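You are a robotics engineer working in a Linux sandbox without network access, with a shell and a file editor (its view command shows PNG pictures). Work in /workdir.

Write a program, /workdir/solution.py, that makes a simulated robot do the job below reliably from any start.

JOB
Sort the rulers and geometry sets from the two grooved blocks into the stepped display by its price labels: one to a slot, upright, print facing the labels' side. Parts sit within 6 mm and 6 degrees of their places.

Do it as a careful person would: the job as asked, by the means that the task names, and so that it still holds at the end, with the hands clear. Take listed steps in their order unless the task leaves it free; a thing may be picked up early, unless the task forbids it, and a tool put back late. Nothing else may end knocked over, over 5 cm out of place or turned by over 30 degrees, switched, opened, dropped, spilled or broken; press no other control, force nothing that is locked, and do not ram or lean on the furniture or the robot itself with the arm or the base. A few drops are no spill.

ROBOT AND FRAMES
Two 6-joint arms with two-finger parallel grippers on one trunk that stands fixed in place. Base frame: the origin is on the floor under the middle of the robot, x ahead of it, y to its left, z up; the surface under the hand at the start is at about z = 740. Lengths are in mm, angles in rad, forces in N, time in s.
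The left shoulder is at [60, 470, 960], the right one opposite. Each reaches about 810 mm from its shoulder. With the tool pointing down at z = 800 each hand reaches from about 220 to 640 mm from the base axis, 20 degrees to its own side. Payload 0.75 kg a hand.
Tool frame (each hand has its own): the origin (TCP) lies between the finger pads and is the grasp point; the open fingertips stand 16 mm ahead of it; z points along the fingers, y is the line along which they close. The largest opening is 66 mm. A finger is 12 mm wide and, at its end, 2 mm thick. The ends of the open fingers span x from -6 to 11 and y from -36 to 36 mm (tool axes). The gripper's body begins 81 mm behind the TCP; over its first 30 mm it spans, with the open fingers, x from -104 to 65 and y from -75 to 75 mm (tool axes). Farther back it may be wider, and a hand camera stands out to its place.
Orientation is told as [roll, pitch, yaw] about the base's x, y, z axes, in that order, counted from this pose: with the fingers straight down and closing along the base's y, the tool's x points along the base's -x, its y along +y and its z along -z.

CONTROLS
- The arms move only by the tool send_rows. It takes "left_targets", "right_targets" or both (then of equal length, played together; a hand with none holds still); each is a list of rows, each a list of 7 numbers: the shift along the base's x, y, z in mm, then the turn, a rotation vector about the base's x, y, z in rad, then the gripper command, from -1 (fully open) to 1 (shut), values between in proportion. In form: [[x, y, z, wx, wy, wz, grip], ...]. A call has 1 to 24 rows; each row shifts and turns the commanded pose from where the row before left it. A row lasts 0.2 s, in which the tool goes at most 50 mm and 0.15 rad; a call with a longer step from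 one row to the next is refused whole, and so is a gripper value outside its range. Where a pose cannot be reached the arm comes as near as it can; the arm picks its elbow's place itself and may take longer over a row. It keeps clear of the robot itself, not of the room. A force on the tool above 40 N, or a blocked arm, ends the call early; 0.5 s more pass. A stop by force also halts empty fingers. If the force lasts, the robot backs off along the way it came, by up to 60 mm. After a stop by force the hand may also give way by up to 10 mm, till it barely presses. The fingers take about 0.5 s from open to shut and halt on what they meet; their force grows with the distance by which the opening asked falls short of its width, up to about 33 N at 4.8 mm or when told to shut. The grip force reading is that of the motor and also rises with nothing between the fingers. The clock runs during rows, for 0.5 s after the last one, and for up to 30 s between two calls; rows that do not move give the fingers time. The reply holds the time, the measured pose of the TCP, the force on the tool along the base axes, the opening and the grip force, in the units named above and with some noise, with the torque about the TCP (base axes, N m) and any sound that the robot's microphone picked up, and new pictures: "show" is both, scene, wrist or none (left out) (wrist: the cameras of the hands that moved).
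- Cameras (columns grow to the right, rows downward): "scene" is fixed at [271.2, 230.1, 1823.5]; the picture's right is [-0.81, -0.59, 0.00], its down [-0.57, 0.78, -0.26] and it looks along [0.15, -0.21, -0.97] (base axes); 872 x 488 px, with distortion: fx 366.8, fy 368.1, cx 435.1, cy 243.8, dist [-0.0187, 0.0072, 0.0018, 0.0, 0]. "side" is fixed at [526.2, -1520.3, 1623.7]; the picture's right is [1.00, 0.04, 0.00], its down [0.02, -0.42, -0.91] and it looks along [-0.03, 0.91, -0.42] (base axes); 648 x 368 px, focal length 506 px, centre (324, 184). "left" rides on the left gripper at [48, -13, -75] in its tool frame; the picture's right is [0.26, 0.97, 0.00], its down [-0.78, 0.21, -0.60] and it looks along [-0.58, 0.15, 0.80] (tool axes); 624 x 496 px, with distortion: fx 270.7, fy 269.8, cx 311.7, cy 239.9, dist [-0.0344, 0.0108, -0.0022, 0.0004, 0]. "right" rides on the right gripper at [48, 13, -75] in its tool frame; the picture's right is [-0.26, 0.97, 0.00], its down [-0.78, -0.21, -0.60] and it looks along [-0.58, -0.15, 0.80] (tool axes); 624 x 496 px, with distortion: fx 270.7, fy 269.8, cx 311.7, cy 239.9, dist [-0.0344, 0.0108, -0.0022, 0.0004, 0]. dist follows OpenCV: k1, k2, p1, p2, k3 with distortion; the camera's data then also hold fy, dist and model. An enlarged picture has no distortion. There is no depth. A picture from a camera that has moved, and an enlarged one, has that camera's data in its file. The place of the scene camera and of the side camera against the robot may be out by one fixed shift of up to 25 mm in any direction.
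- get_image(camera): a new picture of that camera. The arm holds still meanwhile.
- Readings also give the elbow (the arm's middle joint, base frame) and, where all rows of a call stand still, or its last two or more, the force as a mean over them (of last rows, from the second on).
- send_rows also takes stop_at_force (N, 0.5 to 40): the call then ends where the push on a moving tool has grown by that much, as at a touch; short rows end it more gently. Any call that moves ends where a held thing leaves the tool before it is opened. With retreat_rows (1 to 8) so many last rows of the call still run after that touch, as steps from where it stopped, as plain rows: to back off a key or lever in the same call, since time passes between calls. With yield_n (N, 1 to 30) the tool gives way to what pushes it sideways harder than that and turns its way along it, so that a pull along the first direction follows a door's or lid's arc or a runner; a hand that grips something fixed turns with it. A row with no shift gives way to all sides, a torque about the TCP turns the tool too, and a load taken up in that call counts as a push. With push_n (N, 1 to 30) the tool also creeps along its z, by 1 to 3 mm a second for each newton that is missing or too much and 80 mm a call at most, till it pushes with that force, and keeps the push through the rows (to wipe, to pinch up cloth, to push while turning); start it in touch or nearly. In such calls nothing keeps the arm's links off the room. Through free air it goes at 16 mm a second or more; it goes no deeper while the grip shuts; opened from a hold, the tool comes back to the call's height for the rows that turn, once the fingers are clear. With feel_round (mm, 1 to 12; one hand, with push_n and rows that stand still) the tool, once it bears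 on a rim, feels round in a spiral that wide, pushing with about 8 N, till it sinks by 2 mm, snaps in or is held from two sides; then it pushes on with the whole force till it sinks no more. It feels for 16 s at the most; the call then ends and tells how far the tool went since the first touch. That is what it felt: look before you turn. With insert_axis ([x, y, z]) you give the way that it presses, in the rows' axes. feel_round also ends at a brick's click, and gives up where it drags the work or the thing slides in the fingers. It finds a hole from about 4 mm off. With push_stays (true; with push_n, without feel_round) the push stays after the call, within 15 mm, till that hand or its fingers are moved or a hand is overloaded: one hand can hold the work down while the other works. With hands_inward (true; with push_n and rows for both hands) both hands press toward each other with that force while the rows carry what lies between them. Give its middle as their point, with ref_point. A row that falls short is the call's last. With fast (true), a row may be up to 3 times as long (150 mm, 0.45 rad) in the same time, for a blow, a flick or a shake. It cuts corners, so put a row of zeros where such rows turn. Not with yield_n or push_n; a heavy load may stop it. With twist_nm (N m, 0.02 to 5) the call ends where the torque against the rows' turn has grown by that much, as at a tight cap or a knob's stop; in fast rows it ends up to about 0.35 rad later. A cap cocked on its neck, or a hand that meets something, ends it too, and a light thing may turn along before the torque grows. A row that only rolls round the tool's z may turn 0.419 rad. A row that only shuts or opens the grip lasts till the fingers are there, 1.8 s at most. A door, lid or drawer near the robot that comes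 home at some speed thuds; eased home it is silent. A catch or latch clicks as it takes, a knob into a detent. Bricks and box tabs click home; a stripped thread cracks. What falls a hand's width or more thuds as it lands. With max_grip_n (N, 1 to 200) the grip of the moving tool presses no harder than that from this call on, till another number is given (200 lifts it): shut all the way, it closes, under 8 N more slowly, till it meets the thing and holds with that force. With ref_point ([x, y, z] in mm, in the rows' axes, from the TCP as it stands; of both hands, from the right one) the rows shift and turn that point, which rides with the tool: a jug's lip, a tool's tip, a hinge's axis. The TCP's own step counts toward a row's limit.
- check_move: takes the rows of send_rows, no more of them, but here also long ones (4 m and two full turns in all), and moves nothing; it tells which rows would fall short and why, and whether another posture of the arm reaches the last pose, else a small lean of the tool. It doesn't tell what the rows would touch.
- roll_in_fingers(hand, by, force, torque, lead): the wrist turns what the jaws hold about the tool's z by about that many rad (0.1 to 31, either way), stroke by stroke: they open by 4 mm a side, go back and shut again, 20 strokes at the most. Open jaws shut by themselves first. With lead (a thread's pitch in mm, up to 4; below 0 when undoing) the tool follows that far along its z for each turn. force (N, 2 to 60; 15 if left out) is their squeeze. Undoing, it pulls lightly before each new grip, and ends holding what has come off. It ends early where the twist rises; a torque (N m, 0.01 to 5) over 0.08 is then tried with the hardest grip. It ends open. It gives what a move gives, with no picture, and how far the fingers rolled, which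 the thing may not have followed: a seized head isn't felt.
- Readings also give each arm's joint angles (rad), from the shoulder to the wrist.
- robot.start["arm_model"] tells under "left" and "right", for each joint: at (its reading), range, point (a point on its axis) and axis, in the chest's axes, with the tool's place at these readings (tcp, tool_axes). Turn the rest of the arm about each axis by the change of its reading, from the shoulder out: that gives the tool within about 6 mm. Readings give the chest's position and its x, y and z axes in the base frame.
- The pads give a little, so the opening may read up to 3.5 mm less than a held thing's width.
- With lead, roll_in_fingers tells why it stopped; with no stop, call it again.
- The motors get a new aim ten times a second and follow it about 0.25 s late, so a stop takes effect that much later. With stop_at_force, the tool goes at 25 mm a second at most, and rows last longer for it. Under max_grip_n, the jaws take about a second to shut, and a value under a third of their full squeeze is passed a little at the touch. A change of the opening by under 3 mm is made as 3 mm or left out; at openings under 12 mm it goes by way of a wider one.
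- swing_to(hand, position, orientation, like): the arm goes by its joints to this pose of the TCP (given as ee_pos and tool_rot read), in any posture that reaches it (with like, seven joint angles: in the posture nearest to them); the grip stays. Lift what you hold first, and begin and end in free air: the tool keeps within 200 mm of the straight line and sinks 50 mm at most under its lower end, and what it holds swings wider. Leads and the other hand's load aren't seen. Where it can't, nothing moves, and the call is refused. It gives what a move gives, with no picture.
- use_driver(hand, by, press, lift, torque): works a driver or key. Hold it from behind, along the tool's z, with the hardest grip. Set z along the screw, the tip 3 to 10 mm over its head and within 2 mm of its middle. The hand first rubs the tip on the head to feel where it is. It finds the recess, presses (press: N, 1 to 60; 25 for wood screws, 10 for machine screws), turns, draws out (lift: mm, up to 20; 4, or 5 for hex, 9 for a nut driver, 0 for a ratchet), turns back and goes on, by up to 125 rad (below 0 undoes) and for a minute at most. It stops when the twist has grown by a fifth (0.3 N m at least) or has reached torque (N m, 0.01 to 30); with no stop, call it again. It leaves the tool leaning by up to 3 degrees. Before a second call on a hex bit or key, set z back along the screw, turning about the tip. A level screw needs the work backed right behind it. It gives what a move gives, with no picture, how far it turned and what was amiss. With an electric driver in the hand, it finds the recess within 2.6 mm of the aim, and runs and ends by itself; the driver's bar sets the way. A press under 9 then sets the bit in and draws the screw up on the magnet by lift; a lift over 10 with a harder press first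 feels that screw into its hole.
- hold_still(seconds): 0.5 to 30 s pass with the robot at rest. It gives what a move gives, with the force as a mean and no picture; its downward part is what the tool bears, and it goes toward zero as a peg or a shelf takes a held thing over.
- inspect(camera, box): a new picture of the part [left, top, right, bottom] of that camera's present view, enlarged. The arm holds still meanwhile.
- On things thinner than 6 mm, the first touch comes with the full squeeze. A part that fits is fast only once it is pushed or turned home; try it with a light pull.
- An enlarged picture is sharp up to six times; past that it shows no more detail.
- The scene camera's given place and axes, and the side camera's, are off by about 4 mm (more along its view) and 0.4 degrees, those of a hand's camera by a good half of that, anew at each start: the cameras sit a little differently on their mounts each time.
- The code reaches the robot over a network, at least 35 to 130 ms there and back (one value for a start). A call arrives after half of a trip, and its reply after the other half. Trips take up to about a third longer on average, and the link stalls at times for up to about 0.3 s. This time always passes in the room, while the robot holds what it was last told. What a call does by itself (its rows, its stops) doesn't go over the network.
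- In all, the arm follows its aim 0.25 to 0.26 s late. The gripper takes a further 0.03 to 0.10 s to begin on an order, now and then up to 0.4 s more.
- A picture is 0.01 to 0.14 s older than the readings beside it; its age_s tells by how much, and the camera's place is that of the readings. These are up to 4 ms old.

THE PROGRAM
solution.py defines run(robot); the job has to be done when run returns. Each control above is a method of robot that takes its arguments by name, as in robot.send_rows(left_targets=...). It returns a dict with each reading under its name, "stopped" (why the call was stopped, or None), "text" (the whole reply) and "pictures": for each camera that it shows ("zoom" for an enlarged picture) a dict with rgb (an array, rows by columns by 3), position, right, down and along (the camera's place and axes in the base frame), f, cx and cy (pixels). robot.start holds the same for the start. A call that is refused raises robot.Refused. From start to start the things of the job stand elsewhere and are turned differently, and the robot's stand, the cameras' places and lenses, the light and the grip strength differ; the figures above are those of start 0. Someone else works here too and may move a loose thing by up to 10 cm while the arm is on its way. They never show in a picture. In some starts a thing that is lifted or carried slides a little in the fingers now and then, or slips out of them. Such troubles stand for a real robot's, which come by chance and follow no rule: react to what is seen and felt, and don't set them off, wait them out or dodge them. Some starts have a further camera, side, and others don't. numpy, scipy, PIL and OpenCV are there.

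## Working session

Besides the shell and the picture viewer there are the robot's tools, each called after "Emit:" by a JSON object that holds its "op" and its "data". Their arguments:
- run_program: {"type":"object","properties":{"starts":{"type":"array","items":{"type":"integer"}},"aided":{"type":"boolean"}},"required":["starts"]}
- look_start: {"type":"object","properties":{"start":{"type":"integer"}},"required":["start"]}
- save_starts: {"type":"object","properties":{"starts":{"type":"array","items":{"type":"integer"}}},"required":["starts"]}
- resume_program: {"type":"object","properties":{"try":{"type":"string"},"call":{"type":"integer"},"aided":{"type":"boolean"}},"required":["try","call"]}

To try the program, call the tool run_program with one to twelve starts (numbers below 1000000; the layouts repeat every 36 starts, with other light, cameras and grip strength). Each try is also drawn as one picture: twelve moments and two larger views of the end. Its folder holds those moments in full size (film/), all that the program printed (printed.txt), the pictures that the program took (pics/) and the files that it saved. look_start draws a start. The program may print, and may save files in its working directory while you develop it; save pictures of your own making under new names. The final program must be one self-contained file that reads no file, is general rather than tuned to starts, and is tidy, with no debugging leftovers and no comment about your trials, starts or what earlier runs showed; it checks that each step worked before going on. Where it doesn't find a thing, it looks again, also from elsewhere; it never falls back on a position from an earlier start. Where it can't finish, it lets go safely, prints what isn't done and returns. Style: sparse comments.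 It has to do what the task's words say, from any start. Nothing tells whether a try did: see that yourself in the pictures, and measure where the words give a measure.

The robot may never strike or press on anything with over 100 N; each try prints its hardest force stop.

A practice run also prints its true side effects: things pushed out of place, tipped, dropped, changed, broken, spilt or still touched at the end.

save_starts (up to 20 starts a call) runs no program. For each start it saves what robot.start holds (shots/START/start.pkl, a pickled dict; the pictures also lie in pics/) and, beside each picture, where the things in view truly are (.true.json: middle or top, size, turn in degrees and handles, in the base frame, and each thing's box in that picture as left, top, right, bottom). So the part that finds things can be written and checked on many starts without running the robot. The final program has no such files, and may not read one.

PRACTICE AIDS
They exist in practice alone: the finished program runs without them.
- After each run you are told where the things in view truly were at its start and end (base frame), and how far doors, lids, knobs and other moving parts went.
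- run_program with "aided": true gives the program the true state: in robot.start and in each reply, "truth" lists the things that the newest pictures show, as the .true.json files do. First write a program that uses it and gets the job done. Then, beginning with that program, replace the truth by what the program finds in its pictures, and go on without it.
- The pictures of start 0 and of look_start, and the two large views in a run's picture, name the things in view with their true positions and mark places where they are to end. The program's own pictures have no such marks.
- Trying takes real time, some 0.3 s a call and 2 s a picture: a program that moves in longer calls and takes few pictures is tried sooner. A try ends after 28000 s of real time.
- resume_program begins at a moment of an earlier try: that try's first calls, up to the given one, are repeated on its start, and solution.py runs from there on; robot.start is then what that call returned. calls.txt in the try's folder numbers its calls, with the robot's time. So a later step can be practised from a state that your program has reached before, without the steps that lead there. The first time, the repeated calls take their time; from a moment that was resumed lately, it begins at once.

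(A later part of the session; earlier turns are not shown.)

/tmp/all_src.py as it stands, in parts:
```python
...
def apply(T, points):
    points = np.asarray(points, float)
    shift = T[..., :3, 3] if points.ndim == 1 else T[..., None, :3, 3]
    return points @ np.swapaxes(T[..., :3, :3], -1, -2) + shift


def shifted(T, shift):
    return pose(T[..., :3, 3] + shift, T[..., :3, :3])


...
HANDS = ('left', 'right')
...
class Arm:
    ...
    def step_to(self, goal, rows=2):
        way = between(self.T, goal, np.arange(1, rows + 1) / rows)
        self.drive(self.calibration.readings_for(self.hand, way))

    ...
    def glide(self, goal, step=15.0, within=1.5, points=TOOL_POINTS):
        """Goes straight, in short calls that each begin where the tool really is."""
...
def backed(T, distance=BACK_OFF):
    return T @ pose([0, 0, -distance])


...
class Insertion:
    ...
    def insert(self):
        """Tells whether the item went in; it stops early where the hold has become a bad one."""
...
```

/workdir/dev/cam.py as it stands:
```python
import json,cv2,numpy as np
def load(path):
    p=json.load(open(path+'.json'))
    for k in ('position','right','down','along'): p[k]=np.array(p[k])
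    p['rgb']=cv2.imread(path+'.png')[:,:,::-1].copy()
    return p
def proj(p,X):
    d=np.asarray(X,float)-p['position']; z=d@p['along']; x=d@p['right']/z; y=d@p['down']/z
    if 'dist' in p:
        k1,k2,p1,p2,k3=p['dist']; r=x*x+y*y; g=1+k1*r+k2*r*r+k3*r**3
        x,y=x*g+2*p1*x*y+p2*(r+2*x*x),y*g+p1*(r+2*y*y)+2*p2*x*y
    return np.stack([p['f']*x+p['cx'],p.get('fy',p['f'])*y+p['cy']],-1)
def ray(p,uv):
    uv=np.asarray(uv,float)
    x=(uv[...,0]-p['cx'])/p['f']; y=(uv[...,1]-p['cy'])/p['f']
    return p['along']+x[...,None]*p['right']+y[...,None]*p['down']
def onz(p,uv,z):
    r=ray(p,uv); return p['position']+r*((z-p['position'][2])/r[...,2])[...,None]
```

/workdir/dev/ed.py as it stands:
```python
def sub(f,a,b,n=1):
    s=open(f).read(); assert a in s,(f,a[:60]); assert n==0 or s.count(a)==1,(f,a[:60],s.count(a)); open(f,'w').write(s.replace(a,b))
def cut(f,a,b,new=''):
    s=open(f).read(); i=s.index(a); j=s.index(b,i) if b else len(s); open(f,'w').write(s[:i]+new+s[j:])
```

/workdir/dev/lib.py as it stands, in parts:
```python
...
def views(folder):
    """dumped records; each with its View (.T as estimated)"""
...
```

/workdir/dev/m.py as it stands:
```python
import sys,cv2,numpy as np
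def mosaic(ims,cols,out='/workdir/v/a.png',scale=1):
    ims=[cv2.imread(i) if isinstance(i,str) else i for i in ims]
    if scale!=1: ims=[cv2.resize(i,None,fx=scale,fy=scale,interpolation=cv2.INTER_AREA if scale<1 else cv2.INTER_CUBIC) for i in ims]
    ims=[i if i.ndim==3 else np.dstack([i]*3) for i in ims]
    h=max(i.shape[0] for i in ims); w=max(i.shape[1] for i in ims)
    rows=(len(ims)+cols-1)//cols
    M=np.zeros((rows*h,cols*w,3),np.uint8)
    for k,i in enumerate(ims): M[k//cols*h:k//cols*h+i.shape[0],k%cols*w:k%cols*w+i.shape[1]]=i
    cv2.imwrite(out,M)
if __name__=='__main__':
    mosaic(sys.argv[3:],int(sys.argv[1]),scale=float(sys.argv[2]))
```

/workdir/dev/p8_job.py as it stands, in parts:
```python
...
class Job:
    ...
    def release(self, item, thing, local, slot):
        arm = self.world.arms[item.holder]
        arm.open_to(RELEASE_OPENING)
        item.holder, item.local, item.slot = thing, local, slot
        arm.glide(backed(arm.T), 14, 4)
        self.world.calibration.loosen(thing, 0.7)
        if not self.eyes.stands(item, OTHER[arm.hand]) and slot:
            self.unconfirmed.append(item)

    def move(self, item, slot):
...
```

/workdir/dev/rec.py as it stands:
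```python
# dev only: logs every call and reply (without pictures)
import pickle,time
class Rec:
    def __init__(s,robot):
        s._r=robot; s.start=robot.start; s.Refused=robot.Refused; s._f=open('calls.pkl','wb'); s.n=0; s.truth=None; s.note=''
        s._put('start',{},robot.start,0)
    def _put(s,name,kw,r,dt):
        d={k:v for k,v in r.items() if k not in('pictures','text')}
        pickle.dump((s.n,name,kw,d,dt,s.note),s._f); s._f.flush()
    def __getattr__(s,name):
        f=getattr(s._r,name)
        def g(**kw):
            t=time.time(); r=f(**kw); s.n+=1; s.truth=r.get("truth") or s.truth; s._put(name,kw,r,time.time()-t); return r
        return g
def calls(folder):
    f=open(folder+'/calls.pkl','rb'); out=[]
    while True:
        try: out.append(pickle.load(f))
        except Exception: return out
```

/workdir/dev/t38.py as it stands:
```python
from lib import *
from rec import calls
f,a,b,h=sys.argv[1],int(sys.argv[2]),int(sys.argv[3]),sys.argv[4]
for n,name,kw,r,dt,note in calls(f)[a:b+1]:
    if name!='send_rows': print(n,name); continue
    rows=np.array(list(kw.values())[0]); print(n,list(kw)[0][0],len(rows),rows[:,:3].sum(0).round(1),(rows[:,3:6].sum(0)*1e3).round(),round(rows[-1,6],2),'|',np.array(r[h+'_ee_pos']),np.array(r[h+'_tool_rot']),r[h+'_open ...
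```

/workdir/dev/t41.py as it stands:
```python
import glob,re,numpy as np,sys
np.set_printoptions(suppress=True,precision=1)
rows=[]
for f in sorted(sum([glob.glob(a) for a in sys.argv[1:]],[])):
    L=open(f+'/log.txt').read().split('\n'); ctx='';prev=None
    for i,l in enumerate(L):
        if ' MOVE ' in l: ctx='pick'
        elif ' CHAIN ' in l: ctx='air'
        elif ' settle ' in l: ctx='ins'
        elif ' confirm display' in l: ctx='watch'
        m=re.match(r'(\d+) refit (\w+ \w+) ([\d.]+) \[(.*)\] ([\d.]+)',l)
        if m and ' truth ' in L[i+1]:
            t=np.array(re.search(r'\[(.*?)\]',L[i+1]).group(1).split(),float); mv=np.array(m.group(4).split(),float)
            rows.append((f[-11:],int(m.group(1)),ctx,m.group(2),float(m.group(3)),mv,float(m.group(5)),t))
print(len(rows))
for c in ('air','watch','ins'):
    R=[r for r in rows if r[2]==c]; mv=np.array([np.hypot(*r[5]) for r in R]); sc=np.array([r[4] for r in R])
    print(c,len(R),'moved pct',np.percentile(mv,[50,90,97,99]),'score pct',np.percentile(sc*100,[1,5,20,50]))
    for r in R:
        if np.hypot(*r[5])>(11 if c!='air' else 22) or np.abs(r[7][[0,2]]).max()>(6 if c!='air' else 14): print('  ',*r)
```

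```bash
cd /workdir/dev; python - <<'E'
from ed import *
sub('p8_job.py',"""        item.holder, item.local, item.slot = thing, local, slot
        arm.glide(backed(arm.T), 14, 4)
""","""        item.holder, item.local, item.slot = thing, local, slot
        # The hand rises as it leaves, since it sags toward the tops of the neighbours.
        start = arm.T
        arm.step_to(shifted(backed(start, 7), 8 * UP))
        arm.glide(shifted(backed(start), 12 * UP), 14, 4)
""")
E
python t47.py '../runs/020_*'; grep -h MISSED ../runs/020_start{56,75}/log.txt | cut -c1-100; python t41.py '../runs/020_*' | tail -30
```

```text
0 0.65 7 misses 0.86 [3 3 0 1] stops 0
0.65 0.75 14 misses 0.36 [11  2  0  1] stops 0
0.75 0.9 40 misses 0.35 [28 11  0  1] stops 0
0.9 1.1 51 misses 0.47 [38  7  4  1  0  0  1] stops 0
1.1 1.4 30 misses 0.23 [24  5  1] stops 0
1.4 3 26 misses 0.31 [19  6  1] stops 0
long [38  7  2  0  0  0  1]
short [38  5  3  2]
violet [21 14  0  1]
geometry [26  8  1  1]
{'f': 'start50', 'n': 597, 'kind': 'violet', 'miss': 3, 'stop': 0, 'q': array([ 0.59,  0.69,  0.8 ,  0.44,  1.34, -0.85]), 'tries': 0, 'hold': 'L-30/-18'}
{'f': 'start56', 'n': 498, 'kind': 'short', 'miss': 3, 'stop': 0, 'q': array([0.68, 0.69, 0.75, 0.04, 1.75, 2.33]), 'tries': 0, 'hold': 'L-0/-18f'}
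{'f': 'start56', 'n': 760, 'kind': 'geometry', 'miss': 3, 'stop': 0, 'q': array([0.6 , 0.56, 0.96, 0.5 , 1.34, 2.02]), 'tries': 0, 'hold': 'R30/-18'}
{'f': 'start75', 'n': 977, 'kind': 'long', 'miss': 6, 'stop': 0, 'q': array([ 1.2 ,  0.77,  0.92, -1.28,  1.81, -1.4 ]), 'tries': 0, 'hold': 'L-75/-18f'}
{'f': 'start96', 'n': 351, 'kind': 'short', 'miss': 3, 'stop': 0, 'q': array([ 0.61,  1.07,  0.63,  1.72,  0.9 , -1.83]), 'tries': 0, 'hold': 'R90/-18f'}
221 MISSED [-0.5  0.3  2.3] [0. 0.]
233 MISSED [ 4.7 -0.9 -2.8] [0.5 1. ]
363 MISSED [3.1 2.7 1. ] [0. 0.]
551 MISSED [-0.3  2.   5. ] [0. 0.]
562 MISSED [-3.7 -5.9  2.2] [-0.5 -1. ]
579 MISSED [-3.2  0.  -0.4] [-0.5  0.5]
739 MISSED [6.2 2.1 0.9] [0. 0.]
812 MISSED [-3.6  3.2 -2.2] [0. 0.]
828 MISSED [-3.2 -3.7  0.6] [ 0.5 -1. ]
844 MISSED [-2.1 -1.7  0.1] [0.5 0.5]
994 MISSED [ 5.5 -1.8  3.9] [0. 0.]
1076 MISSED [-3.  -4.4  0.2] [0. 0.]
334 MISSED [2.8 2.6 0.4] [0. 0.]
345 MISSED [ 1.7 -1.5 -1.4] [ 0. -1.]
413 MISSED [1.5 0.9 3.9] [0. 0.]
520 MISSED [-0.9 -2.3 -0.8] [0. 0.]
599 MISSED [2.  2.1 0.3] [0. 0.]
950 MISSED [ 5.5  1.8 -0.2] [0. 0.]
1035 MISSED [6.4 3.9 0.4] [0. 0.]
1046 MISSED [7.5 2.3 1.7] [-0.5 -0.5]
1061 MISSED [1.6 1.4 0.1] [-1.5  0.5]
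1073 MISSED [ 5.5 -4.3  0.7] [ 0. -2.]
1089 MISSED [ 3.3 -1.1 -1.1] [-0.5  2. ]
1105 MISSED [5.3 2.8 0.3] [-0.5  3. ]
788
air 201 moved pct [ 2.1  5.7 10.1 14.9] score pct [24. 30. 39. 49.]
   020_start44 403 air geometry set 0.4 [ 25.9 -12.1] 6.4 [-0.2 -1.4  1.1]
watch 186 moved pct [ 1.6  4.2  6.7 11.1] score pct [26.6 32.  40.  49.5]
   020_start45 884 watch violet ruler 0.4 [-12.8  -4.9] 2.5 [1.5 0.8 1.1]
   020_start50 221 watch geometry set 0.45 [-0.  0.] 0.0 [-6.1  1.  -0.3]
   020_start95 414 watch short ruler 0.39 [12.8 -4.9] 2.3 [ 1.7  0.7 -0.3]
ins 401 moved pct [ 0.5  2.8  5.6 11.7] score pct [13. 29. 38. 48.]
   020_start45 649 ins geometry set 0.11 [-10.  11.] 0.0 [ 0.4  2.3 -0.7]
   020_start47 739 ins violet ruler 0.1 [ 0.9 14.5] 0.7 [-0.4  0.1 -0.8]
   020_start50 383 ins violet ruler 0.54 [1.1 1. ] 0.5 [-6.8  1.1 -0.8]
   020_start50 779 ins long ruler 0.57 [-0.  0.] 0.0 [-6.2 -2.5 -1.3]
   020_start56 1094 ins geometry set 0.16 [-13.9   1.7] 1.7 [-1.5 -4.6  0.9]
   020_start86 1069 ins geometry set 0.13 [-11.6   1.7] 3.4 [-4.2  0.2  0.5]
   020_start95 825 ins short ruler 0.01 [-39.6   9.6] 15.6 [ 3.1  2.5 -0.3]
```

```bash
cd /workdir/dev; awk '$1>=1018 && $1<=1130' ../runs/020_start75/log.txt | grep -v "drive\|surprise" | cut -c1-110 | head -120
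```

```text
1019 CHAIN ['L-75/-18f']
1024 face right 411 -0.78 0.88
1024 confirm display ['scene']
1025 match scene display True 1.1 (0.9957446808510638, 234)
1026 refit long ruler 0.6 [ 0.  -0.5] 0.0
1026 truth long ruler [-1.   4.2 -0.6] 34.0 94 {'foot_top_z': [836.0, 1072.0]}
1029 settle [-0.  -2.7  7.7]
1030 settle [-0.  -3.   7.3]
1031 settle [ 0.1 -0.   5.3]
1031 foot [ 0.1 -0.   5.3] 0.0
1032 foot [1.6 1.1 0.4] 0.0
1033 foot [6.1 0.1 0.3] 3.9
1034 foot [7.5 0.4 0.5] 8.0
1035 MISSED [6.4 3.9 0.4] [0. 0.]
1038 refit long ruler 0.59 [-1.1  1. ] 0.3
1038 truth long ruler [-2.5  2.3 -0.8] 35.0 89 {'foot_top_z': [842.0, 1078.0]}
1041 settle [-0.9  0.  10.4]
1042 settle [-1.2 -1.   7. ]
1042 foot [-1.2 -1.   7. ] 0.0
1043 foot [ 0.3 -1.   1.5] 0.0
1044 foot [ 4.2 -0.4  1.7] 4.2
1045 foot [ 7.8 -0.3  1.7] 8.2
1046 MISSED [7.5 2.3 1.7] [-0.5 -0.5]
1049 refit long ruler 0.54 [-7.2  0. ] 1.9
1049 truth long ruler [-3.   1.3 -0.6] 35.0 88 {'foot_top_z': [842.0, 1078.0]}
1050 face right 439 -0.77 0.75
1050 confirm display ['right', 'scene']
1051 match right display True 0.9 (0.990909090909091, 109)
1052 refit long ruler 0.63 [-1.1 -0.5] 0.3
1052 truth long ruler [-2.3  1.8 -0.5] 35.0 88 {'foot_top_z': [844.0, 1081.0]}
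1056 settle [-1.2  0.1  9.8]
1057 settle [-2.5 -0.2  6.1]
1057 foot [-2.5 -0.2  6.1] 0.0
1058 foot [-3.5  0.6  0.4] 0.0
1059 foot [-0.3 -0.6  0.3] 3.9
1060 foot [ 1.4 -1.5  0.1] 7.7
1061 MISSED [1.6 1.4 0.1] [-1.5  0.5]
1066 refit long ruler 0.6 [-5.1 -0. ] 1.5
1066 truth long ruler [-2.9  2.2 -0.6] 35.0 89 {'foot_top_z': [842.0, 1079.0]}
1068 settle [-0.7 -2.8 10.3]
1069 settle [ 0.3 -3.   6.3]
1069 foot [ 0.3 -3.   6.3] 0.0
1070 foot [ 1.1 -3.5  0.7] 0.0
1071 foot [ 4.3 -5.3  0.8] 4.0
1072 foot [ 5.4 -6.6  0.8] 8.1
1073 MISSED [ 5.5 -4.3  0.7] [ 0. -2.]
1079 refit long ruler 0.65 [-4.2 -1. ] 1.1
1079 truth long ruler [-2.7  2.4 -0.1] 34.0 89 {'foot_top_z': [836.0, 1072.0]}
1082 settle [-0.1  1.5 11.8]
1083 settle [0.4 1.5 7.9]
1083 foot [0.4 1.5 7.9] 0.0
1084 foot [0.2 1.6 4.2] 0.0
1085 foot [-0.3  1.4  2. ] 1.7
1086 foot [ 0.4  0.9 -1. ] 0.0
1087 foot [ 2.1 -0.9 -1. ] 4.0
1088 foot [ 3.4 -2.6 -1. ] 8.0
1089 MISSED [ 3.3 -1.1 -1.1] [-0.5  2. ]
1093 refit long ruler 0.64 [-5.  1.] 1.3
1093 truth long ruler [-1.1  3.3  0. ] 34.0 88 {'foot_top_z': [843.0, 1080.0]}
1094 face right 496 -0.9 0.79
1094 confirm display ['right', 'scene']
1095 match right display True 0.7 (0.97, 97)
1096 refit long ruler 0.66 [-1. -0.] 0.1
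1096 truth long ruler [-0.9  3.  -0.7] 34.0 89 {'foot_top_z': [843.0, 1080.0]}
1099 settle [-0.9  1.9 12.5]
1100 settle [-1.4  1.8  8.8]
1101 settle [-0.3  4.1  5.3]
1101 foot [-0.3  4.1  5.3] 0.0
1102 foot [-0.8  4.9  0.3] 0.0
1103 foot [3.3 2.3 0.3] 4.0
1104 foot [5.2 1.5 0.4] 8.1
1105 MISSED [5.3 2.8 0.3] [-0.5  3. ]
1109 refit long ruler 0.65 [-5.6 -0. ] 1.6
1109 truth long ruler [-0.6  4.2 -0.3] 35.0 89 {'foot_top_z': [843.0, 1079.0]}
1112 settle [-1.2 -1.6 11.6]
1113 settle [-2.4 -1.6  6.7]
1113 foot [-2.4 -1.6  6.7] 0.0
1114 foot [-2.7 -1.4  2.2] 0.0
1115 foot [-1.4 -0.3 -1.5] 0.0
1116 foot [-1.3  1.7 -7.2] 0.0
1117 refit long ruler 0.6 [1.1 0.5] 0.3
1117 truth long ruler [-1.3  3.7 -0.3] 35.0 90 {'foot_top_z': [815.0, 1051.0]}
1117 foot [-0.3  1.7 -6.7] 0.0
1118 foot [ -0.1   1.7 -14.7] 0.0
1119 foot [ -1.5   2.1 -25.9] 0.0
1120 foot [ -1.7  -0.9 -34.6] 0.0
1121 foot [ -2.   -0.8 -42.8] 0.0
1122 refit long ruler 0.58 [ 0.5 -0.5] 0.0
1122 truth long ruler [-0.   4.  -0.7] 35.0 90 {'foot_top_z': [778.0, 1015.0]}
1128 stands 0.67 [-0.5  0. ] 0.1
1128 MOVE long ruler 9 (0, 3) ['L-45/-18f']
```

```bash
cd /workdir; grep -H "TROUBLE" runs/0{13,14,15,16,17,18,20}_*/log.txt | cut -c6-150 | head -60; grep -h STOPPED runs/0{13,14,15,16,17,18,20}_*/log.txt | sed 's/[0-9.-]\+/N/g' | cut -c1-130 | sort | uniq -c; head -5 runs/020_start44/calls.txt; grep -il "slip\|slid\|thud" runs/*/calls.txt | head; python - <<'E'
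import sys; sys.path.insert(0,'/workdir/dev')
from rec import calls
import glob,collections
c=collections.Counter()
for f in glob.glob('/workdir/runs/0[12]*'):
    try: C=calls(f)
    except Exception: continue
    for x in C:
        for k,v in x[3].items():
            c[k if not isinstance(v,str) else (k,v[:40])]+=1
print([ (k,v) for k,v in c.most_common() if v<20000][:40])
E
```

```text
017_start46/log.txt:134 TROUBLE Moved('the left block is not where it was') 
018_start42/log.txt:724 TROUBLE the long ruler is not between the fingers
018_start44/log.txt:128 TROUBLE Trouble('the left arm is held up') 
018_start44/log.txt:143 TROUBLE Trouble('the display was not found again') 
018_start44/log.txt:156 TROUBLE Trouble('the display was not found again') 
018_start44/log.txt:169 TROUBLE Trouble('the display was not found again') 
018_start44/log.txt:182 TROUBLE Trouble('the display was not found again') 
018_start44/log.txt:195 TROUBLE Trouble('the display was not found again') 
018_start44/log.txt:208 TROUBLE Trouble('the display was not found again') 
018_start44/log.txt:221 TROUBLE Trouble('the display was not found again') 
018_start44/log.txt:234 TROUBLE Trouble('the display was not found again') 
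018_start44/log.txt:247 TROUBLE Trouble('the display was not found again') 
018_start44/log.txt:260 TROUBLE Trouble('the display was not found again') 
018_start44/log.txt:273 TROUBLE Trouble('the display was not found again') 
018_start44/log.txt:286 TROUBLE Trouble('the display was not found again') 
018_start44/log.txt:299 TROUBLE Trouble('the display was not found again') 
018_start44/log.txt:312 TROUBLE Trouble('the display was not found again') 
018_start51/log.txt:147 TROUBLE Trouble('the left arm is held up') 
018_start51/log.txt:153 TROUBLE Trouble('the left arm is held up') 
018_start56/log.txt:103 TROUBLE Moved('the left block is not where it was') 
018_start56/log.txt:416 TROUBLE Missed('the short ruler is not between the fingers') 
018_start56/log.txt:1166 TROUBLE the left arm has no free way
018_start56/log.txt:1167 TROUBLE the left arm has no free way
018_start56/log.txt:1167 TROUBLE the left arm has no free way
018_start56/log.txt:1167 TROUBLE the left arm has no free way
018_start56/log.txt:1167 TROUBLE the left arm has no free way
018_start56/log.txt:1167 TROUBLE the left arm has no free way
018_start56/log.txt:1167 TROUBLE the left arm has no free way
018_start56/log.txt:1167 TROUBLE the left arm has no free way
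018_start56/log.txt:1167 TROUBLE the left arm has no free way
018_start56/log.txt:1167 TROUBLE the left arm has no free way
018_start56/log.txt:1167 TROUBLE the left arm has no free way
018_start56/log.txt:1167 TROUBLE the left arm has no free way
018_start56/log.txt:1167 TROUBLE the left arm has no free way
018_start56/log.txt:1167 TROUBLE the left arm has no free way
018_start56/log.txt:1167 TROUBLE the left arm has no free way
018_start56/log.txt:1167 TROUBLE the left arm has no free way
018_start56/log.txt:1167 TROUBLE the left arm has no free way
018_start56/log.txt:1167 TROUBLE the left arm has no free way
018_start56/log.txt:1167 TROUBLE the left arm has no free way
018_start56/log.txt:1167 TROUBLE the left arm has no free way
018_start56/log.txt:1167 TROUBLE the left arm has no free way
018_start56/log.txt:1167 TROUBLE the left arm has no free way
018_start57/log.txt:73 TROUBLE Blocked('the right arm has no free way back') 
018_start57/log.txt:100 TROUBLE Blocked('the right arm has no free way back') 
018_start57/log.txt:124 TROUBLE Blocked('the right arm has no free way back') 
018_start57/log.txt:151 TROUBLE Blocked('the right arm has no free way back') 
018_start57/log.txt:176 TROUBLE Blocked('the right arm has no free way back') 
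018_start57/log.txt:200 TROUBLE Blocked('the right arm has no free way back') 
018_start57/log.txt:226 TROUBLE Blocked('the right arm has no free way back') 
018_start57/log.txt:249 TROUBLE Blocked('the right arm has no free way back') 
018_start57/log.txt:275 TROUBLE Blocked('the right arm has no free way back') 
018_start57/log.txt:299 TROUBLE Blocked('the right arm has no free way back') 
018_start57/log.txt:324 TROUBLE Blocked('the right arm has no free way back') 
018_start57/log.txt:347 TROUBLE Blocked('the right arm has no free way back') 
018_start57/log.txt:374 TROUBLE Blocked('the right arm has no free way back') 
018_start57/log.txt:399 TROUBLE Blocked('the right arm has no free way back') 
018_start57/log.txt:426 TROUBLE Blocked('the right arm has no free way back') 
018_start72/log.txt:119 TROUBLE Trouble('the left arm is held up') 
020_start108/log.txt:502 TROUBLE Moved('the display is not where it was') 
     29 N STOPPED stopped in row N (left hand): the force on the tool passed its limit at N N (the readings are from after the stop); the 
      1 N STOPPED stopped in row N (right hand): the arm was blocked (hand on something outside); the commanded pose is now the measured o
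     17 N STOPPED stopped in row N (right hand): the force on the tool passed its limit at N N (the readings are from after the stop); the
      1 N STOPPED time_s: N
1 1.7 s send_rows
2 3.3 s send_rows
3 5.9 s send_rows
4 8.6 s send_rows
5 8.7 s get_image
[("left joints allow a turn about the tool's z of", 18203), ("right joints allow a turn about the tool's z of", 13340), ('left_mean force', 2385), ('right_mean force', 2385), (('stops so far', '2, the hardest at 40 N'), 941), (('stops so far', '1, the hardest at 40 N'), 916), (('taken', ''), 853), (('stops so far', '4, the hardest at 40 N'), 819), (('stops so far', '7, the hardest at 40 N'), 743), (('stops so far', '12, the hardest at 40 N'), 628), (('stops so far', '15, the hardest at 40 N'), 391), (('stops so far', '6, the hardest at 40 N'), 146), ('arm_model', 59), (('1.64 times; it has an f, cx and cy of its own', ''), 55), (('1.69 times; it has an f, cx and cy of its own', ''), 51), (('1.75 times; it has an f, cx and cy of its own', ''), 50), (('2.06 times; it has an f, cx and cy of its own', ''), 48), (('1.60 times; it has an f, cx and cy of its own', ''), 48), (('1.63 times; it has an f, cx and cy of its own', ''), 47), (('1.91 times; it has an f, cx and cy of its own', ''), 46), (('2.05 times; it has an f, cx and cy of its own', ''), 44), (('2.02 times; it has an f, cx and cy of its own', ''), 44), (('1.81 times; it has an f, cx and cy of its own', ''), 43), (('1.83 times; it has an f, cx and cy of its own', ''), 43), (('1.86 times; it has an f, cx and cy of its own', ''), 43), (('2.39 times; it has an f, cx and cy of its own', ''), 42), (('1.80 times; it has an f, cx and cy of its own', ''), 42), (('2.00 times; it has an f, cx and cy of its own', ''), 42), (('1.97 times; it has an f, cx and cy of its own', ''),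 41), (('1.82 times; it has an f, cx and cy of its own', ''), 41), (('2.08 times; it has an f, cx and cy of its own', ''), 41), (('1.96 times; it has an f, cx and cy of its own', ''), 41), (('2.04 times; it has an f, cx and cy of its own', ''), 40), (('1.78 times; it has an f, cx and cy of its own', ''), 40), (('1.67 times; it has an f, cx and cy of its own', ''), 40), (('1.84 times; it has an f, cx and cy of its own', ''), 40), (('2.01 times; it has an f, cx and cy of its own', ''), 40), (('1.68 times; it has an f, cx and cy of its own', ''), 39), (('2.18 times; it has an f, cx and cy of its own', ''), 39), (('2.16 times; it has an f, cx and cy of its own', ''), 38)]
```

```bash
cd /workdir; grep -H -B8 -A12 "STOPPED time_s" runs/0*/log.txt | cut -c6-230 | head -60; awk '$1>=395 && $1<=425' runs/018_start56/log.txt | grep -v drive | cut -c1-150;  awk '$1>=700 && $1<=735' runs/018_start42/log.txt | grep -v drive | cut -c1-150
```

```text
016_start2/log.txt-857 drive right 2 [ 0.2 -0.1 -0.2] [-1. -1.  1.  3. -3.  0.] -23 -24
016_start2/log.txt-858 drive right 2 [ 0.8 -0.2 -1. ] [-2.  5. -4. -1.  2. -4.] -22 -23
016_start2/log.txt-859 drive right 2 [-0.   0.2 -0.7] [ 1.  2. -0. -2.  1.  2.] -24 -31
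016_start2/log.txt-860 drive right 2 [-0.5 -0.7  1.1] [-0. -6.  6.  0. -3. -0.] -24 -26
016_start2/log.txt-861 drive right 2 [0.3 1.1 0.3] [ 1.  4. -8.  1.  4. -3.] -21 -31
016_start2/log.txt-862 drive right 2 [0.9 0.2 1.4] [ 1. -3. -0. -5. -3.  1.] -24 -28
016_start2/log.txt-863 drive right 2 [0.7 0.2 1.2] [ 1.  3. -6. -6.  5. -0.] -23 -26
016_start2/log.txt-863 CHAIN ['R-45/-18f']
016_start2/log.txt:865 STOPPED time_s: 1320.2
016_start2/log.txt-left_ee_pos: [410.7, 336.6, 1029.6]
016_start2/log.txt-left_tool_rot: [-0.154, -0.871, -0.968]
016_start2/log.txt-left_force: [0.2, 1.1, 1.2]
016_start2/log.txt-left_wrist_torque: [-0.02, 0.11, -0.16]
016_start2/log.txt-left_opening: 33.6
016_start2/log.txt-left_gripper_force: 0.0
016_start2/log.txt-left_joint angles: [-0.028, -0.161, 0.0, 2.101, 0.97, 1.054, -1.517]
016_start2/log.txt-left_elbow: [71.0, 470.0, 1266.1]
016_start2/log.txt-right_ee_pos: [498.5, 52.1, 1027.8]
016_start2/log.txt-right_tool_rot: [0.012, 0.742, -1.978]
016_start2/log.txt-right_force: [0.2, 0
016_start2/log.txt-865 Traceback (most recent call last):
399 stands 0.51 [ 1. -1.] 0.1
399 MOVE short ruler 7 (1, 2) ['L-15/-18f']
404 confirm left block ['left', 'scene']
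405 surprise 1
405 match left left block True 1.2 (0.9457364341085271, 122)
411 arrived 1.1906730887836272
412 grip left short ruler 0.0
416 TROUBLE Missed('the short ruler is not between the fingers') 
424 surprise 1
424 match scene left block True 1.1 (0.895397489539749, 214)
425 surprise 0
425 match scene right block True 1.2 (0.7280334728033473, 174)
700 CHAIN ['R75/-95f', 'L-75/-18f']
702 face left 392 -0.98 0.96
703 facing 0.57 0.4 0.02
703 refit long ruler 0.57 [0.5 0.5] 0.0
703 truth long ruler [ 1.  -4.8 -7. ] -100.0 54 {'foot_top_z': [1021.0, 1210.0]}
718 arrived 2.48569549972489
719 grip left long ruler 0.4
724 TROUBLE the long ruler is not between the fingers
724 CHAIN ['R75/-95f', 'L-75/-18']
728 face left 440 -0.82 0.96
729 refit long ruler 0.56 [2. 0.] 0.0
729 truth long ruler [-1.  -4.5 -6.8] -100.0 52 {'foot_top_z': [1008.0, 1193.0]}
```

```bash
cd /workdir; for f in runs/0{15,16,17,18,20}_*; do echo -n "$(basename $f) "; awk '$2=="grip"{k=substr($4,1,1); v=$NF; if(!(k in lo)||v<lo[k])lo[k]=v; if(v>hi[k])hi[k]=v} END{for(k in lo) printf "%s %.1f-%.1f  ",k,lo[k],hi[k]; print ""}' $f/log.txt; done 2>/dev/null | head -50
```

```text
015_start12 l 1.6-1.6  
015_start16 l 1.5-1.7  
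015_start17 l 1.5-1.8  
015_start18 g 0.0-0.0  
015_start20 v 0.0-1.7  l 1.7-1.7  s 1.7-1.7  
015_start4 v 0.0-1.8  l 1.8-1.8  s 1.5-1.8  g 3.0-3.0  
015_start46 l 1.5-1.5  
015_start49 g 2.9-3.1  
015_start5 l 1.5-1.5  
015_start7 s 1.6-1.6  
016_start0 v 0.0-1.5  l 1.5-1.5  s 1.5-1.5  g 3.1-3.1  
016_start16 v 0.0-1.5  l 1.5-1.7  s 1.5-1.5  g 3.1-3.1  
016_start18 v 0.0-0.0  l 1.5-1.5  s 1.5-1.5  g 3.0-3.0  
016_start2 v 0.0-1.6  l 1.6-2.0  s 1.6-1.6  g 3.2-3.2  
016_start23 v 0.0-1.8  l 1.6-1.8  s 1.6-1.8  g 3.1-3.1  
016_start4 v 0.0-1.8  l 1.8-1.8  s 1.5-1.8  g 3.0-3.0  
017_start19 v 0.4-2.3  l 1.5-3.0  s 1.9-1.9  g 3.0-3.0  
017_start37 v 0.0-1.7  l 1.7-2.9  s 1.4-2.2  g 2.9-4.6  
017_start46 v 0.0-1.5  l 1.5-1.5  s 1.5-1.5  g 3.1-3.1  
017_start58 v 0.0-1.5  l 1.5-2.1  s 1.5-1.5  g 2.9-3.1  
018_start39 v 0.3-1.9  l 1.9-1.9  s 1.6-1.9  g 3.2-3.2  
018_start42 v 0.0-1.5  l 0.4-2.7  s 1.5-1.5  g 3.0-3.4  
018_start44 
018_start47 v 0.0-1.6  l 1.6-1.6  s 1.6-1.7  g 3.0-3.4  
018_start50 v 0.0-1.7  l 1.7-1.9  s 1.7-1.7  g 3.1-3.1  
018_start51 v 0.0-0.0  l 1.7-1.7  s 1.7-1.7  g 2.9-2.9  
018_start56 v 0.0-1.6  l 1.6-1.6  s 0.0-1.6  g 3.0-3.8  
018_start57 
018_start61 v 0.0-1.6  l 1.5-1.6  s 1.5-1.6  g 3.0-3.1  
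018_start72 v 0.0-1.6  l 1.6-1.6  s 1.6-1.6  g 3.1-4.0  
018_start74 v 0.0-1.8  l 1.5-3.0  s 1.5-2.5  g 3.0-3.0  
020_start108 v 0.0-1.6  l 1.6-1.6  s 1.6-1.6  g 3.0-4.2  
020_start44 v 0.2-1.7  l 1.7-1.9  s 1.7-1.7  g 3.2-4.0  
020_start45 v 0.0-1.6  l 1.6-1.6  s 1.6-1.6  g 3.1-3.1  
020_start47 v 0.0-1.6  l 1.6-1.8  s 1.6-1.6  g 3.0-3.2  
020_start50 v 0.0-1.7  l 1.7-1.9  s 1.7-1.7  g 3.1-3.1  
020_start56 v 0.0-1.6  l 1.6-1.8  s 1.6-1.6  g 3.0-3.8  
020_start57 v 0.3-1.8  l 1.6-1.8  s 1.8-3.2  g 3.2-3.2  
020_start75 v 0.0-1.5  l 1.5-1.9  s 1.5-1.5  g 3.0-3.0  
020_start86 v 0.0-1.9  l 1.5-1.9  s 1.5-2.6  g 3.0-3.0  
020_start93 v 0.0-1.8  l 1.8-1.8  s 1.8-2.4  g 3.1-3.5  
020_start95 v 0.3-1.8  l 1.8-3.3  s 1.8-1.8  g 3.3-4.2  
020_start96 v 0.1-1.7  l 1.5-1.7  s 1.7-1.8  g 3.1-3.1  
```

```bash
cd /workdir/dev; grep -n "finding" ../runs/018_start56/log.txt | awk '$5=="short"' | cut -c1-120; python - <<'E'
from lib import *
from rec import calls
f='../runs/018_start56'; C=calls(f)
for n,name,kw,r,dt,note in C:
    t=r.get('truth')
    if t and n<470:
        t=t['things'] if isinstance(t,dict) else t
        s=[(x['centre'],x['yaw'],x['tilt']) for x in t if x['name']=='short ruler' and x['centre'][1]>250]
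        if len(s)==2 and s!=globals().get('last'): print(n,s); last=s
d=[v for v in views(f) if v['n']==405][0]
print([(apply(T,[0,0,93]).round()) for k,h,T,_ in d['items'] if k=='short ruler'], d['tools']['left'][:3,3])
E
```

```text
107:72 finding left block short ruler 0.43 [51.3 79.5  9. ] [-1.  -0.1]
109:72 finding right block short ruler 0.37 [-50.   79.5   9. ] [ 1.  -0.1]
114:72 finding left block short ruler 0.29 [-49.3 -24.5   9. ] [-1.  -0.1]
118:72 finding right block short ruler 0.14 [ 54.7 -24.5   9. ] [-1.  -0.1]
159:98 finding left block short ruler 0.46 [50.7 79.5  9. ] [-1.  -0.1]
163:98 finding right block short ruler 0.33 [-50.   79.5   9. ] [ 1.  -0.1]
166:98 finding left block short ruler 0.25 [-49.3 -24.5   9. ] [-1.  -0.1]
170:98 finding right block short ruler 0.16 [ 54.7 -24.5   9. ] [-1.  -0.1]
686:462 finding right block short ruler 0.33 [-50.   79.5   9. ] [ 1.  -0.1]
692:462 finding right block short ruler 0.16 [ 54.7 -24.5   9. ] [-1.  -0.1]
694:462 finding left block short ruler 0.09 [-50.  -27.5   9. ] [-1.   0.1]
1927:1305 finding right block short ruler 0.03 [60.  76.5  9. ] [-1.   0.1]
0 [([440.0, 397.0, 842.0], -75.0, 85), ([314.0, 467.0, 842.0], -75.0, 85)]
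101 [([461.0, 407.0, 842.0], -68.0, 90), ([331.0, 462.0, 842.0], -68.0, 85)]
106 [([491.0, 444.0, 842.0], -61.0, 95), ([362.0, 486.0, 842.0], -61.0, 85)]
189 [([491.0, 444.0, 842.0], -61.0, 95), ([362.0, 486.0, 842.0], -60.0, 85)]
190 [([491.0, 444.0, 842.0], -61.0, 95), ([361.0, 485.0, 846.0], -60.0, 87)]
191 [([491.0, 444.0, 842.0], -61.0, 95), ([359.0, 484.0, 851.0], -60.0, 89)]
192 [([491.0, 444.0, 842.0], -61.0, 95), ([358.0, 483.0, 853.0], -60.0, 90)]
193 [([491.0, 444.0, 842.0], -61.0, 95), ([357.0, 483.0, 866.0], -60.0, 91)]
194 [([491.0, 444.0, 842.0], -61.0, 95), ([359.0, 484.0, 880.0], -60.0, 91)]
195 [([491.0, 444.0, 842.0], -61.0, 95), ([357.0, 483.0, 892.0], -60.0, 90)]
196 [([491.0, 444.0, 842.0], -61.0, 95), ([356.0, 483.0, 906.0], -60.0, 90)]
[array([548., 133., 886.]), array([ 415., -308.,  842.]), array([507., 449., 842.]), array([ 525., -210.,  842.])] [509.92 465.73 958.37]
```

```bash
cd /workdir/dev; cat > t50.py <<'E'
from lib import *
from rec import calls
# when did things move that no hand was near?
for f in sorted(sum([glob.glob(a) for a in sys.argv[1:]],[])):
    C=calls(f); prev=None; hands={}; ev=[]
    for n,name,kw,r,dt,note in C:
        for h in HANDS:
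            if h+'_ee_pos' in r: hands[h]=np.array(r[h+'_ee_pos'])
        t=r.get('truth')
        if not t: continue
        t=t['things'] if isinstance(t,dict) else t
        if prev:
            for nm in set(x['name'] for x in t):
                A=[x['centre'] for x in prev if x['name']==nm]; B=[x['centre'] for x in t if x['name']==nm]
                if len(A)!=len(B): continue
                for b in B:
                    d=np.linalg.norm(np.array(A)-b,axis=1).min(); hd=min(np.linalg.norm(p-b) for p in hands.values())
                    if 6<d<130 and hd>135 and 'block' not in nm: ev.append((n,nm[:4],int(d),int(hd)))
        prev=t
    print(f[8:],len(ev),ev[:9])
E
python t50.py '../runs/01[78]_*' '../runs/020_*' | cut -c1-260
```

```text
017_start19 5 [(96, 'viol', 6, 164), (97, 'viol', 7, 166), (98, 'viol', 6, 166), (99, 'viol', 6, 165), (104, 'viol', 6, 162)]
017_start37 0 []
017_start46 5 [(130, 'long', 39, 138), (130, 'long', 20, 168), (130, 'viol', 26, 199), (130, 'shor', 22, 166), (137, 'geom', 7, 322)]
017_start58 0 []
018_start39 1 [(120, 'step', 8, 162)]
018_start42 1 [(153, 'viol', 6, 165)]
018_start44 4 [(126, 'step', 12, 144), (127, 'step', 13, 145), (128, 'step', 13, 145), (131, 'step', 41, 262)]
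018_start47 0 []
018_start50 4 [(116, 'step', 10, 147), (117, 'step', 6, 148), (122, 'step', 6, 148), (123, 'step', 20, 151)]
018_start51 10 [(145, 'step', 12, 142), (146, 'step', 10, 142), (147, 'step', 13, 141), (150, 'step', 21, 142), (151, 'step', 18, 140), (152, 'step', 14, 139), (153, 'step', 8, 138), (156, 'step', 23, 139), (157, 'step', 15, 137)]
018_start56 12 [(101, 'long', 25, 199), (101, 'long', 14, 193), (101, 'viol', 16, 235), (101, 'shor', 23, 137), (101, 'shor', 17, 135), (106, 'long', 55, 451), (106, 'long', 43, 434), (106, 'geom', 50, 365), (106, 'viol', 46, 484)]
018_start57 0 []
018_start61 0 []
018_start72 5 [(113, 'step', 11, 149), (119, 'step', 18, 148), (122, 'step', 35, 150), (123, 'step', 22, 149), (124, 'step', 22, 516)]
018_start74 0 []
020_start108 4 [(459, 'long', 7, 232), (459, 'step', 7, 198), (459, 'shor', 7, 171), (459, 'shor', 10, 157)]
020_start44 0 []
020_start45 0 []
020_start47 0 []
020_start50 4 [(97, 'step', 6, 159), (99, 'step', 6, 159), (102, 'step', 7, 159), (158, 'step', 6, 190)]
020_start56 0 []
020_start57 0 []
020_start75 0 []
020_start86 5 [(104, 'step', 7, 158), (106, 'step', 6, 157), (107, 'step', 6, 159), (162, 'step', 6, 195), (163, 'step', 6, 195)]
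020_start93 0 []
020_start95 0 []
020_start96 0 []
```

```bash
cd /workdir/dev; awk '$1>=98 && $1<=112' ../runs/018_start56/log.txt | grep -v finding | cut -c1-140; python t38.py ../runs/018_start56 99 107 left | cut -c1-200; sed -n 99,107p ../runs/018_start56/calls.txt; echo; awk '$1>=72 && $1<=95' ../runs/020_start56/log.txt | grep -v "finding\|surpr" | cut -c1-140 | head -30; grep -n "MOVE" ../runs/020_start56/log.txt | head -4;  grep -n "MOVE" ../runs/018_start56/log.txt | head -4; grep -n MOVE ../runs/01[57]_start46/log.txt | head
```

```text
98 drive right 15 [ 0.9 -3.2 15.9] [ 15.  -6. -50. -26.  48.  23.] -24 -12
98 PLAN 14 14
98 MOVE violet ruler 5 (2, 3) ['L-75/-95']
101 drive left 30 [-2.4  0.6 -5.2] [ 5. 24. -0. -5. 10. -4.] -19 -22
102 drive left 2 [ 0.2 -0.2 -0.6] [-0.  4. -4.  0.  3. -1.] -23 -21
102 confirm left block ['scene']
103 match scene left block False 1.3 (0.1318181818181818, 29)
103 TROUBLE Moved('the left block is not where it was') 
107 drive left 32 [4.1 1.1 6.3] [-26.  15. -33.  12.  39. -10.] -19 -11
108 drive right 2 [ 0.1  2.6 -3.3] [ 4. 15. -1. -2. -1.  6.] 19 20
109 RELOCATED left block [52.3 42.6 -0.6  0.   0.  14.7]
109 surprise 0
109 match scene left block True 4.5 (0.8342857142857143, 146)
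109 calibrate left 233 2.0
110 drive left 16 [ 0.8 -1.4 -5.9] [ -6.  24. -11.  17.  19. -12.] 19 20
111 surprise 3
111 match left left block True 1.9 (0.8713450292397661, 149)
111 calibrate left 229 1.0
111 PLAN 14 14
111 MOVE violet ruler 1 (2, 3) ['R-0/-18', 'L-90/-55']
99 l 2 [0. 0. 0.] [0. 0. 0.] 0.33 | [ 111.7  236.5 1110.9] [-0.04  0.07 -0.89] 21.8 0.0 [-0.3 -2.6  0.5] 
100 l 24 [ 144.   134.  -285.9] [ 1678. -1092.  1989.] 0.33 | [257.2 369.  828.9] [ 0.59 -1.28  1.31] 21.8 0.0 [ 4.  -4.3  2.7] 
101 l 6 [ 98.1 -46.1  45.3] [ -0. -57.   9.] 0.33 | [349.4 329.4 860. ] [ 0.53 -1.32  1.38] 21.8 0.0 [-2.9  3.9 -6.6] 
102 l 2 [-0.5 11.9  2.4] [-20. -21.  11.] 0.33 | [350.1 337.1 864. ] [ 0.45 -1.3   1.47] 21.8 0.0 [ 13.1 -12.5  -8.7] 
103 inspect
104 l 2 [0. 0. 0.] [0. 0. 0.] 0.33 | [350.1 337.4 864. ] [ 0.42 -1.3   1.49] 21.8 0.2 [ 12.2 -11.8  -7.7] 
105 r 2 [0. 0. 0.] [0. 0. 0.] 0.33 | [350.  337.6 864.1] [ 0.42 -1.3   1.49] 21.8 0.1 [ 10.7 -10.9  -7.2] 
106 l 24 [-105.4 -122.3  198.9] [-1008.   973. -1477.] 0.33 | [ 251.9  213.3 1067.4] [ 0.37  0.01 -0.14] 21.8 0.1 [  8.1 -13.5   6.7] 
107 l 8 [-132.4   19.3   31.9] [-335.  248. -704.] 0.33 | [ 118.7  233.3 1103.7] [-0.04  0.07 -0.86] 21.8 0.1 [  3.4 -11.6   8.1] 
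99 290.6 s send_rows
100 296.2 s send_rows
101 298.0 s send_rows
102 299.1 s send_rows
103 299.2 s inspect
104 300.3 s send_rows
105 302.1 s send_rows
106 307.7 s send_rows
107 309.9 s send_rows

73 drive right 27 [ 1.2  2.6 -4.5] [  9.  12. -11. -10.   1.  43.] 19 23
74 match right right block True 1.0 (0.6212765957446809, 146)
76 drive right 43 [0.3 0.1 7. ] [ -1.  16. -37.  -6.  43. -57.] -19 -15
77 match right right block True 0.6 (0.6135458167330677, 154)
78 drive right 21 [-1.  -2.5 -6. ] [  6.   8.  -5.  41.  29. -25.] 19 19
79 match right left block True 1.4 (0.6234309623430963, 149)
81 drive right 26 [ 4.6  1.2 -7.9] [  -6.   11.  -35.  146.  -25. -139.] 22 27
82 match right left block True 1.0 (0.6077586206896551, 141)
84 drive right 29 [-4.4  0.7 21.4] [  12.   35. -101.    8.  105.   33.] -19 -17
84 PLAN 14 14
84 MOVE violet ruler 5 (2, 3) ['L-75/-95']
87 drive left 26 [-0.9  1.4 -5.2] [  2.  22.  -1.  -9.   6. -12.] 19 21
88 drive left 2 [-0.5  0.7  1.1] [-2. -3.  3.  3.  2.  6.] -19 -17
88 confirm left block ['scene']
89 match scene left block True 1.3 (0.968421052631579, 184)
90 drive left 2 [-0.9 -1.   1.6] [ 2. -5.  1.  4.  2.  1.] -19 -19
91 drive left 2 [ 0.4 -0.1  1.2] [-1. -3. -1.  1.  1. -0.] -19 -17
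92 drive left 2 [1.5 0.1 0.7] [-3. -1. -5. -1.  1. -1.] -19 -21
93 drive left 2 [0.3 0.5 0.5] [-3. -4. -0.  3. -2.  1.] -19 -18
93 arrived 1.4656980104689763
94 grip left violet ruler 1.6
95 drive left 2 [0.4 0.4 0.5] [-2. -2.  0. -0. -0.  0.] -19 -18
139:84 MOVE violet ruler 5 (2, 3) ['L-75/-95']
211:132 MOVE short ruler 0 (1, 3) ['L-30/-18']
286:183 MOVE long ruler 8 (0, 3) ['L-45/-18']
398:256 MOVE long ruler 7 (0, 1) ['L-30/-18']
177:98 MOVE violet ruler 5 (2, 3) ['L-75/-95']
194:111 MOVE violet ruler 1 (2, 3) ['R-0/-18', 'L-90/-55']
286:179 MOVE short ruler 0 (1, 3) ['L-30/-18']
348:221 MOVE long ruler 9 (0, 3) ['L-30/-18f']
../runs/015_start46/log.txt:75:71 MOVE long ruler 0 (0, 0) ['L-30/-18']
../runs/017_start46/log.txt:231:127 MOVE violet ruler 5 (2, 3) ['L-75/-55']
../runs/017_start46/log.txt:246:140 MOVE short ruler 2 (1, 3) ['R15/-18', 'L-75/-55']
../runs/017_start46/log.txt:360:223 MOVE long ruler 3 (0, 3) ['R15/-18', 'L-75/-95']
../runs/017_start46/log.txt:448:289 MOVE long ruler 11 (0, 2) ['L-45/-18']
../runs/017_start46/log.txt:518:340 MOVE long ruler 8 (0, 1) ['L-60/-18f']
../runs/017_start46/log.txt:611:404 MOVE long ruler 0 (0, 0) ['R90/-18f']
../runs/017_start46/log.txt:691:465 MOVE short ruler 7 (1, 1) ['L-0/-18f']
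../runs/017_start46/log.txt:772:522 MOVE short ruler 12 (1, 2) ['R-0/-18', 'L-90/-95', 'R75/-18']
../runs/017_start46/log.txt:902:623 MOVE short ruler 4 (1, 0) ['L-15/-18f']
```

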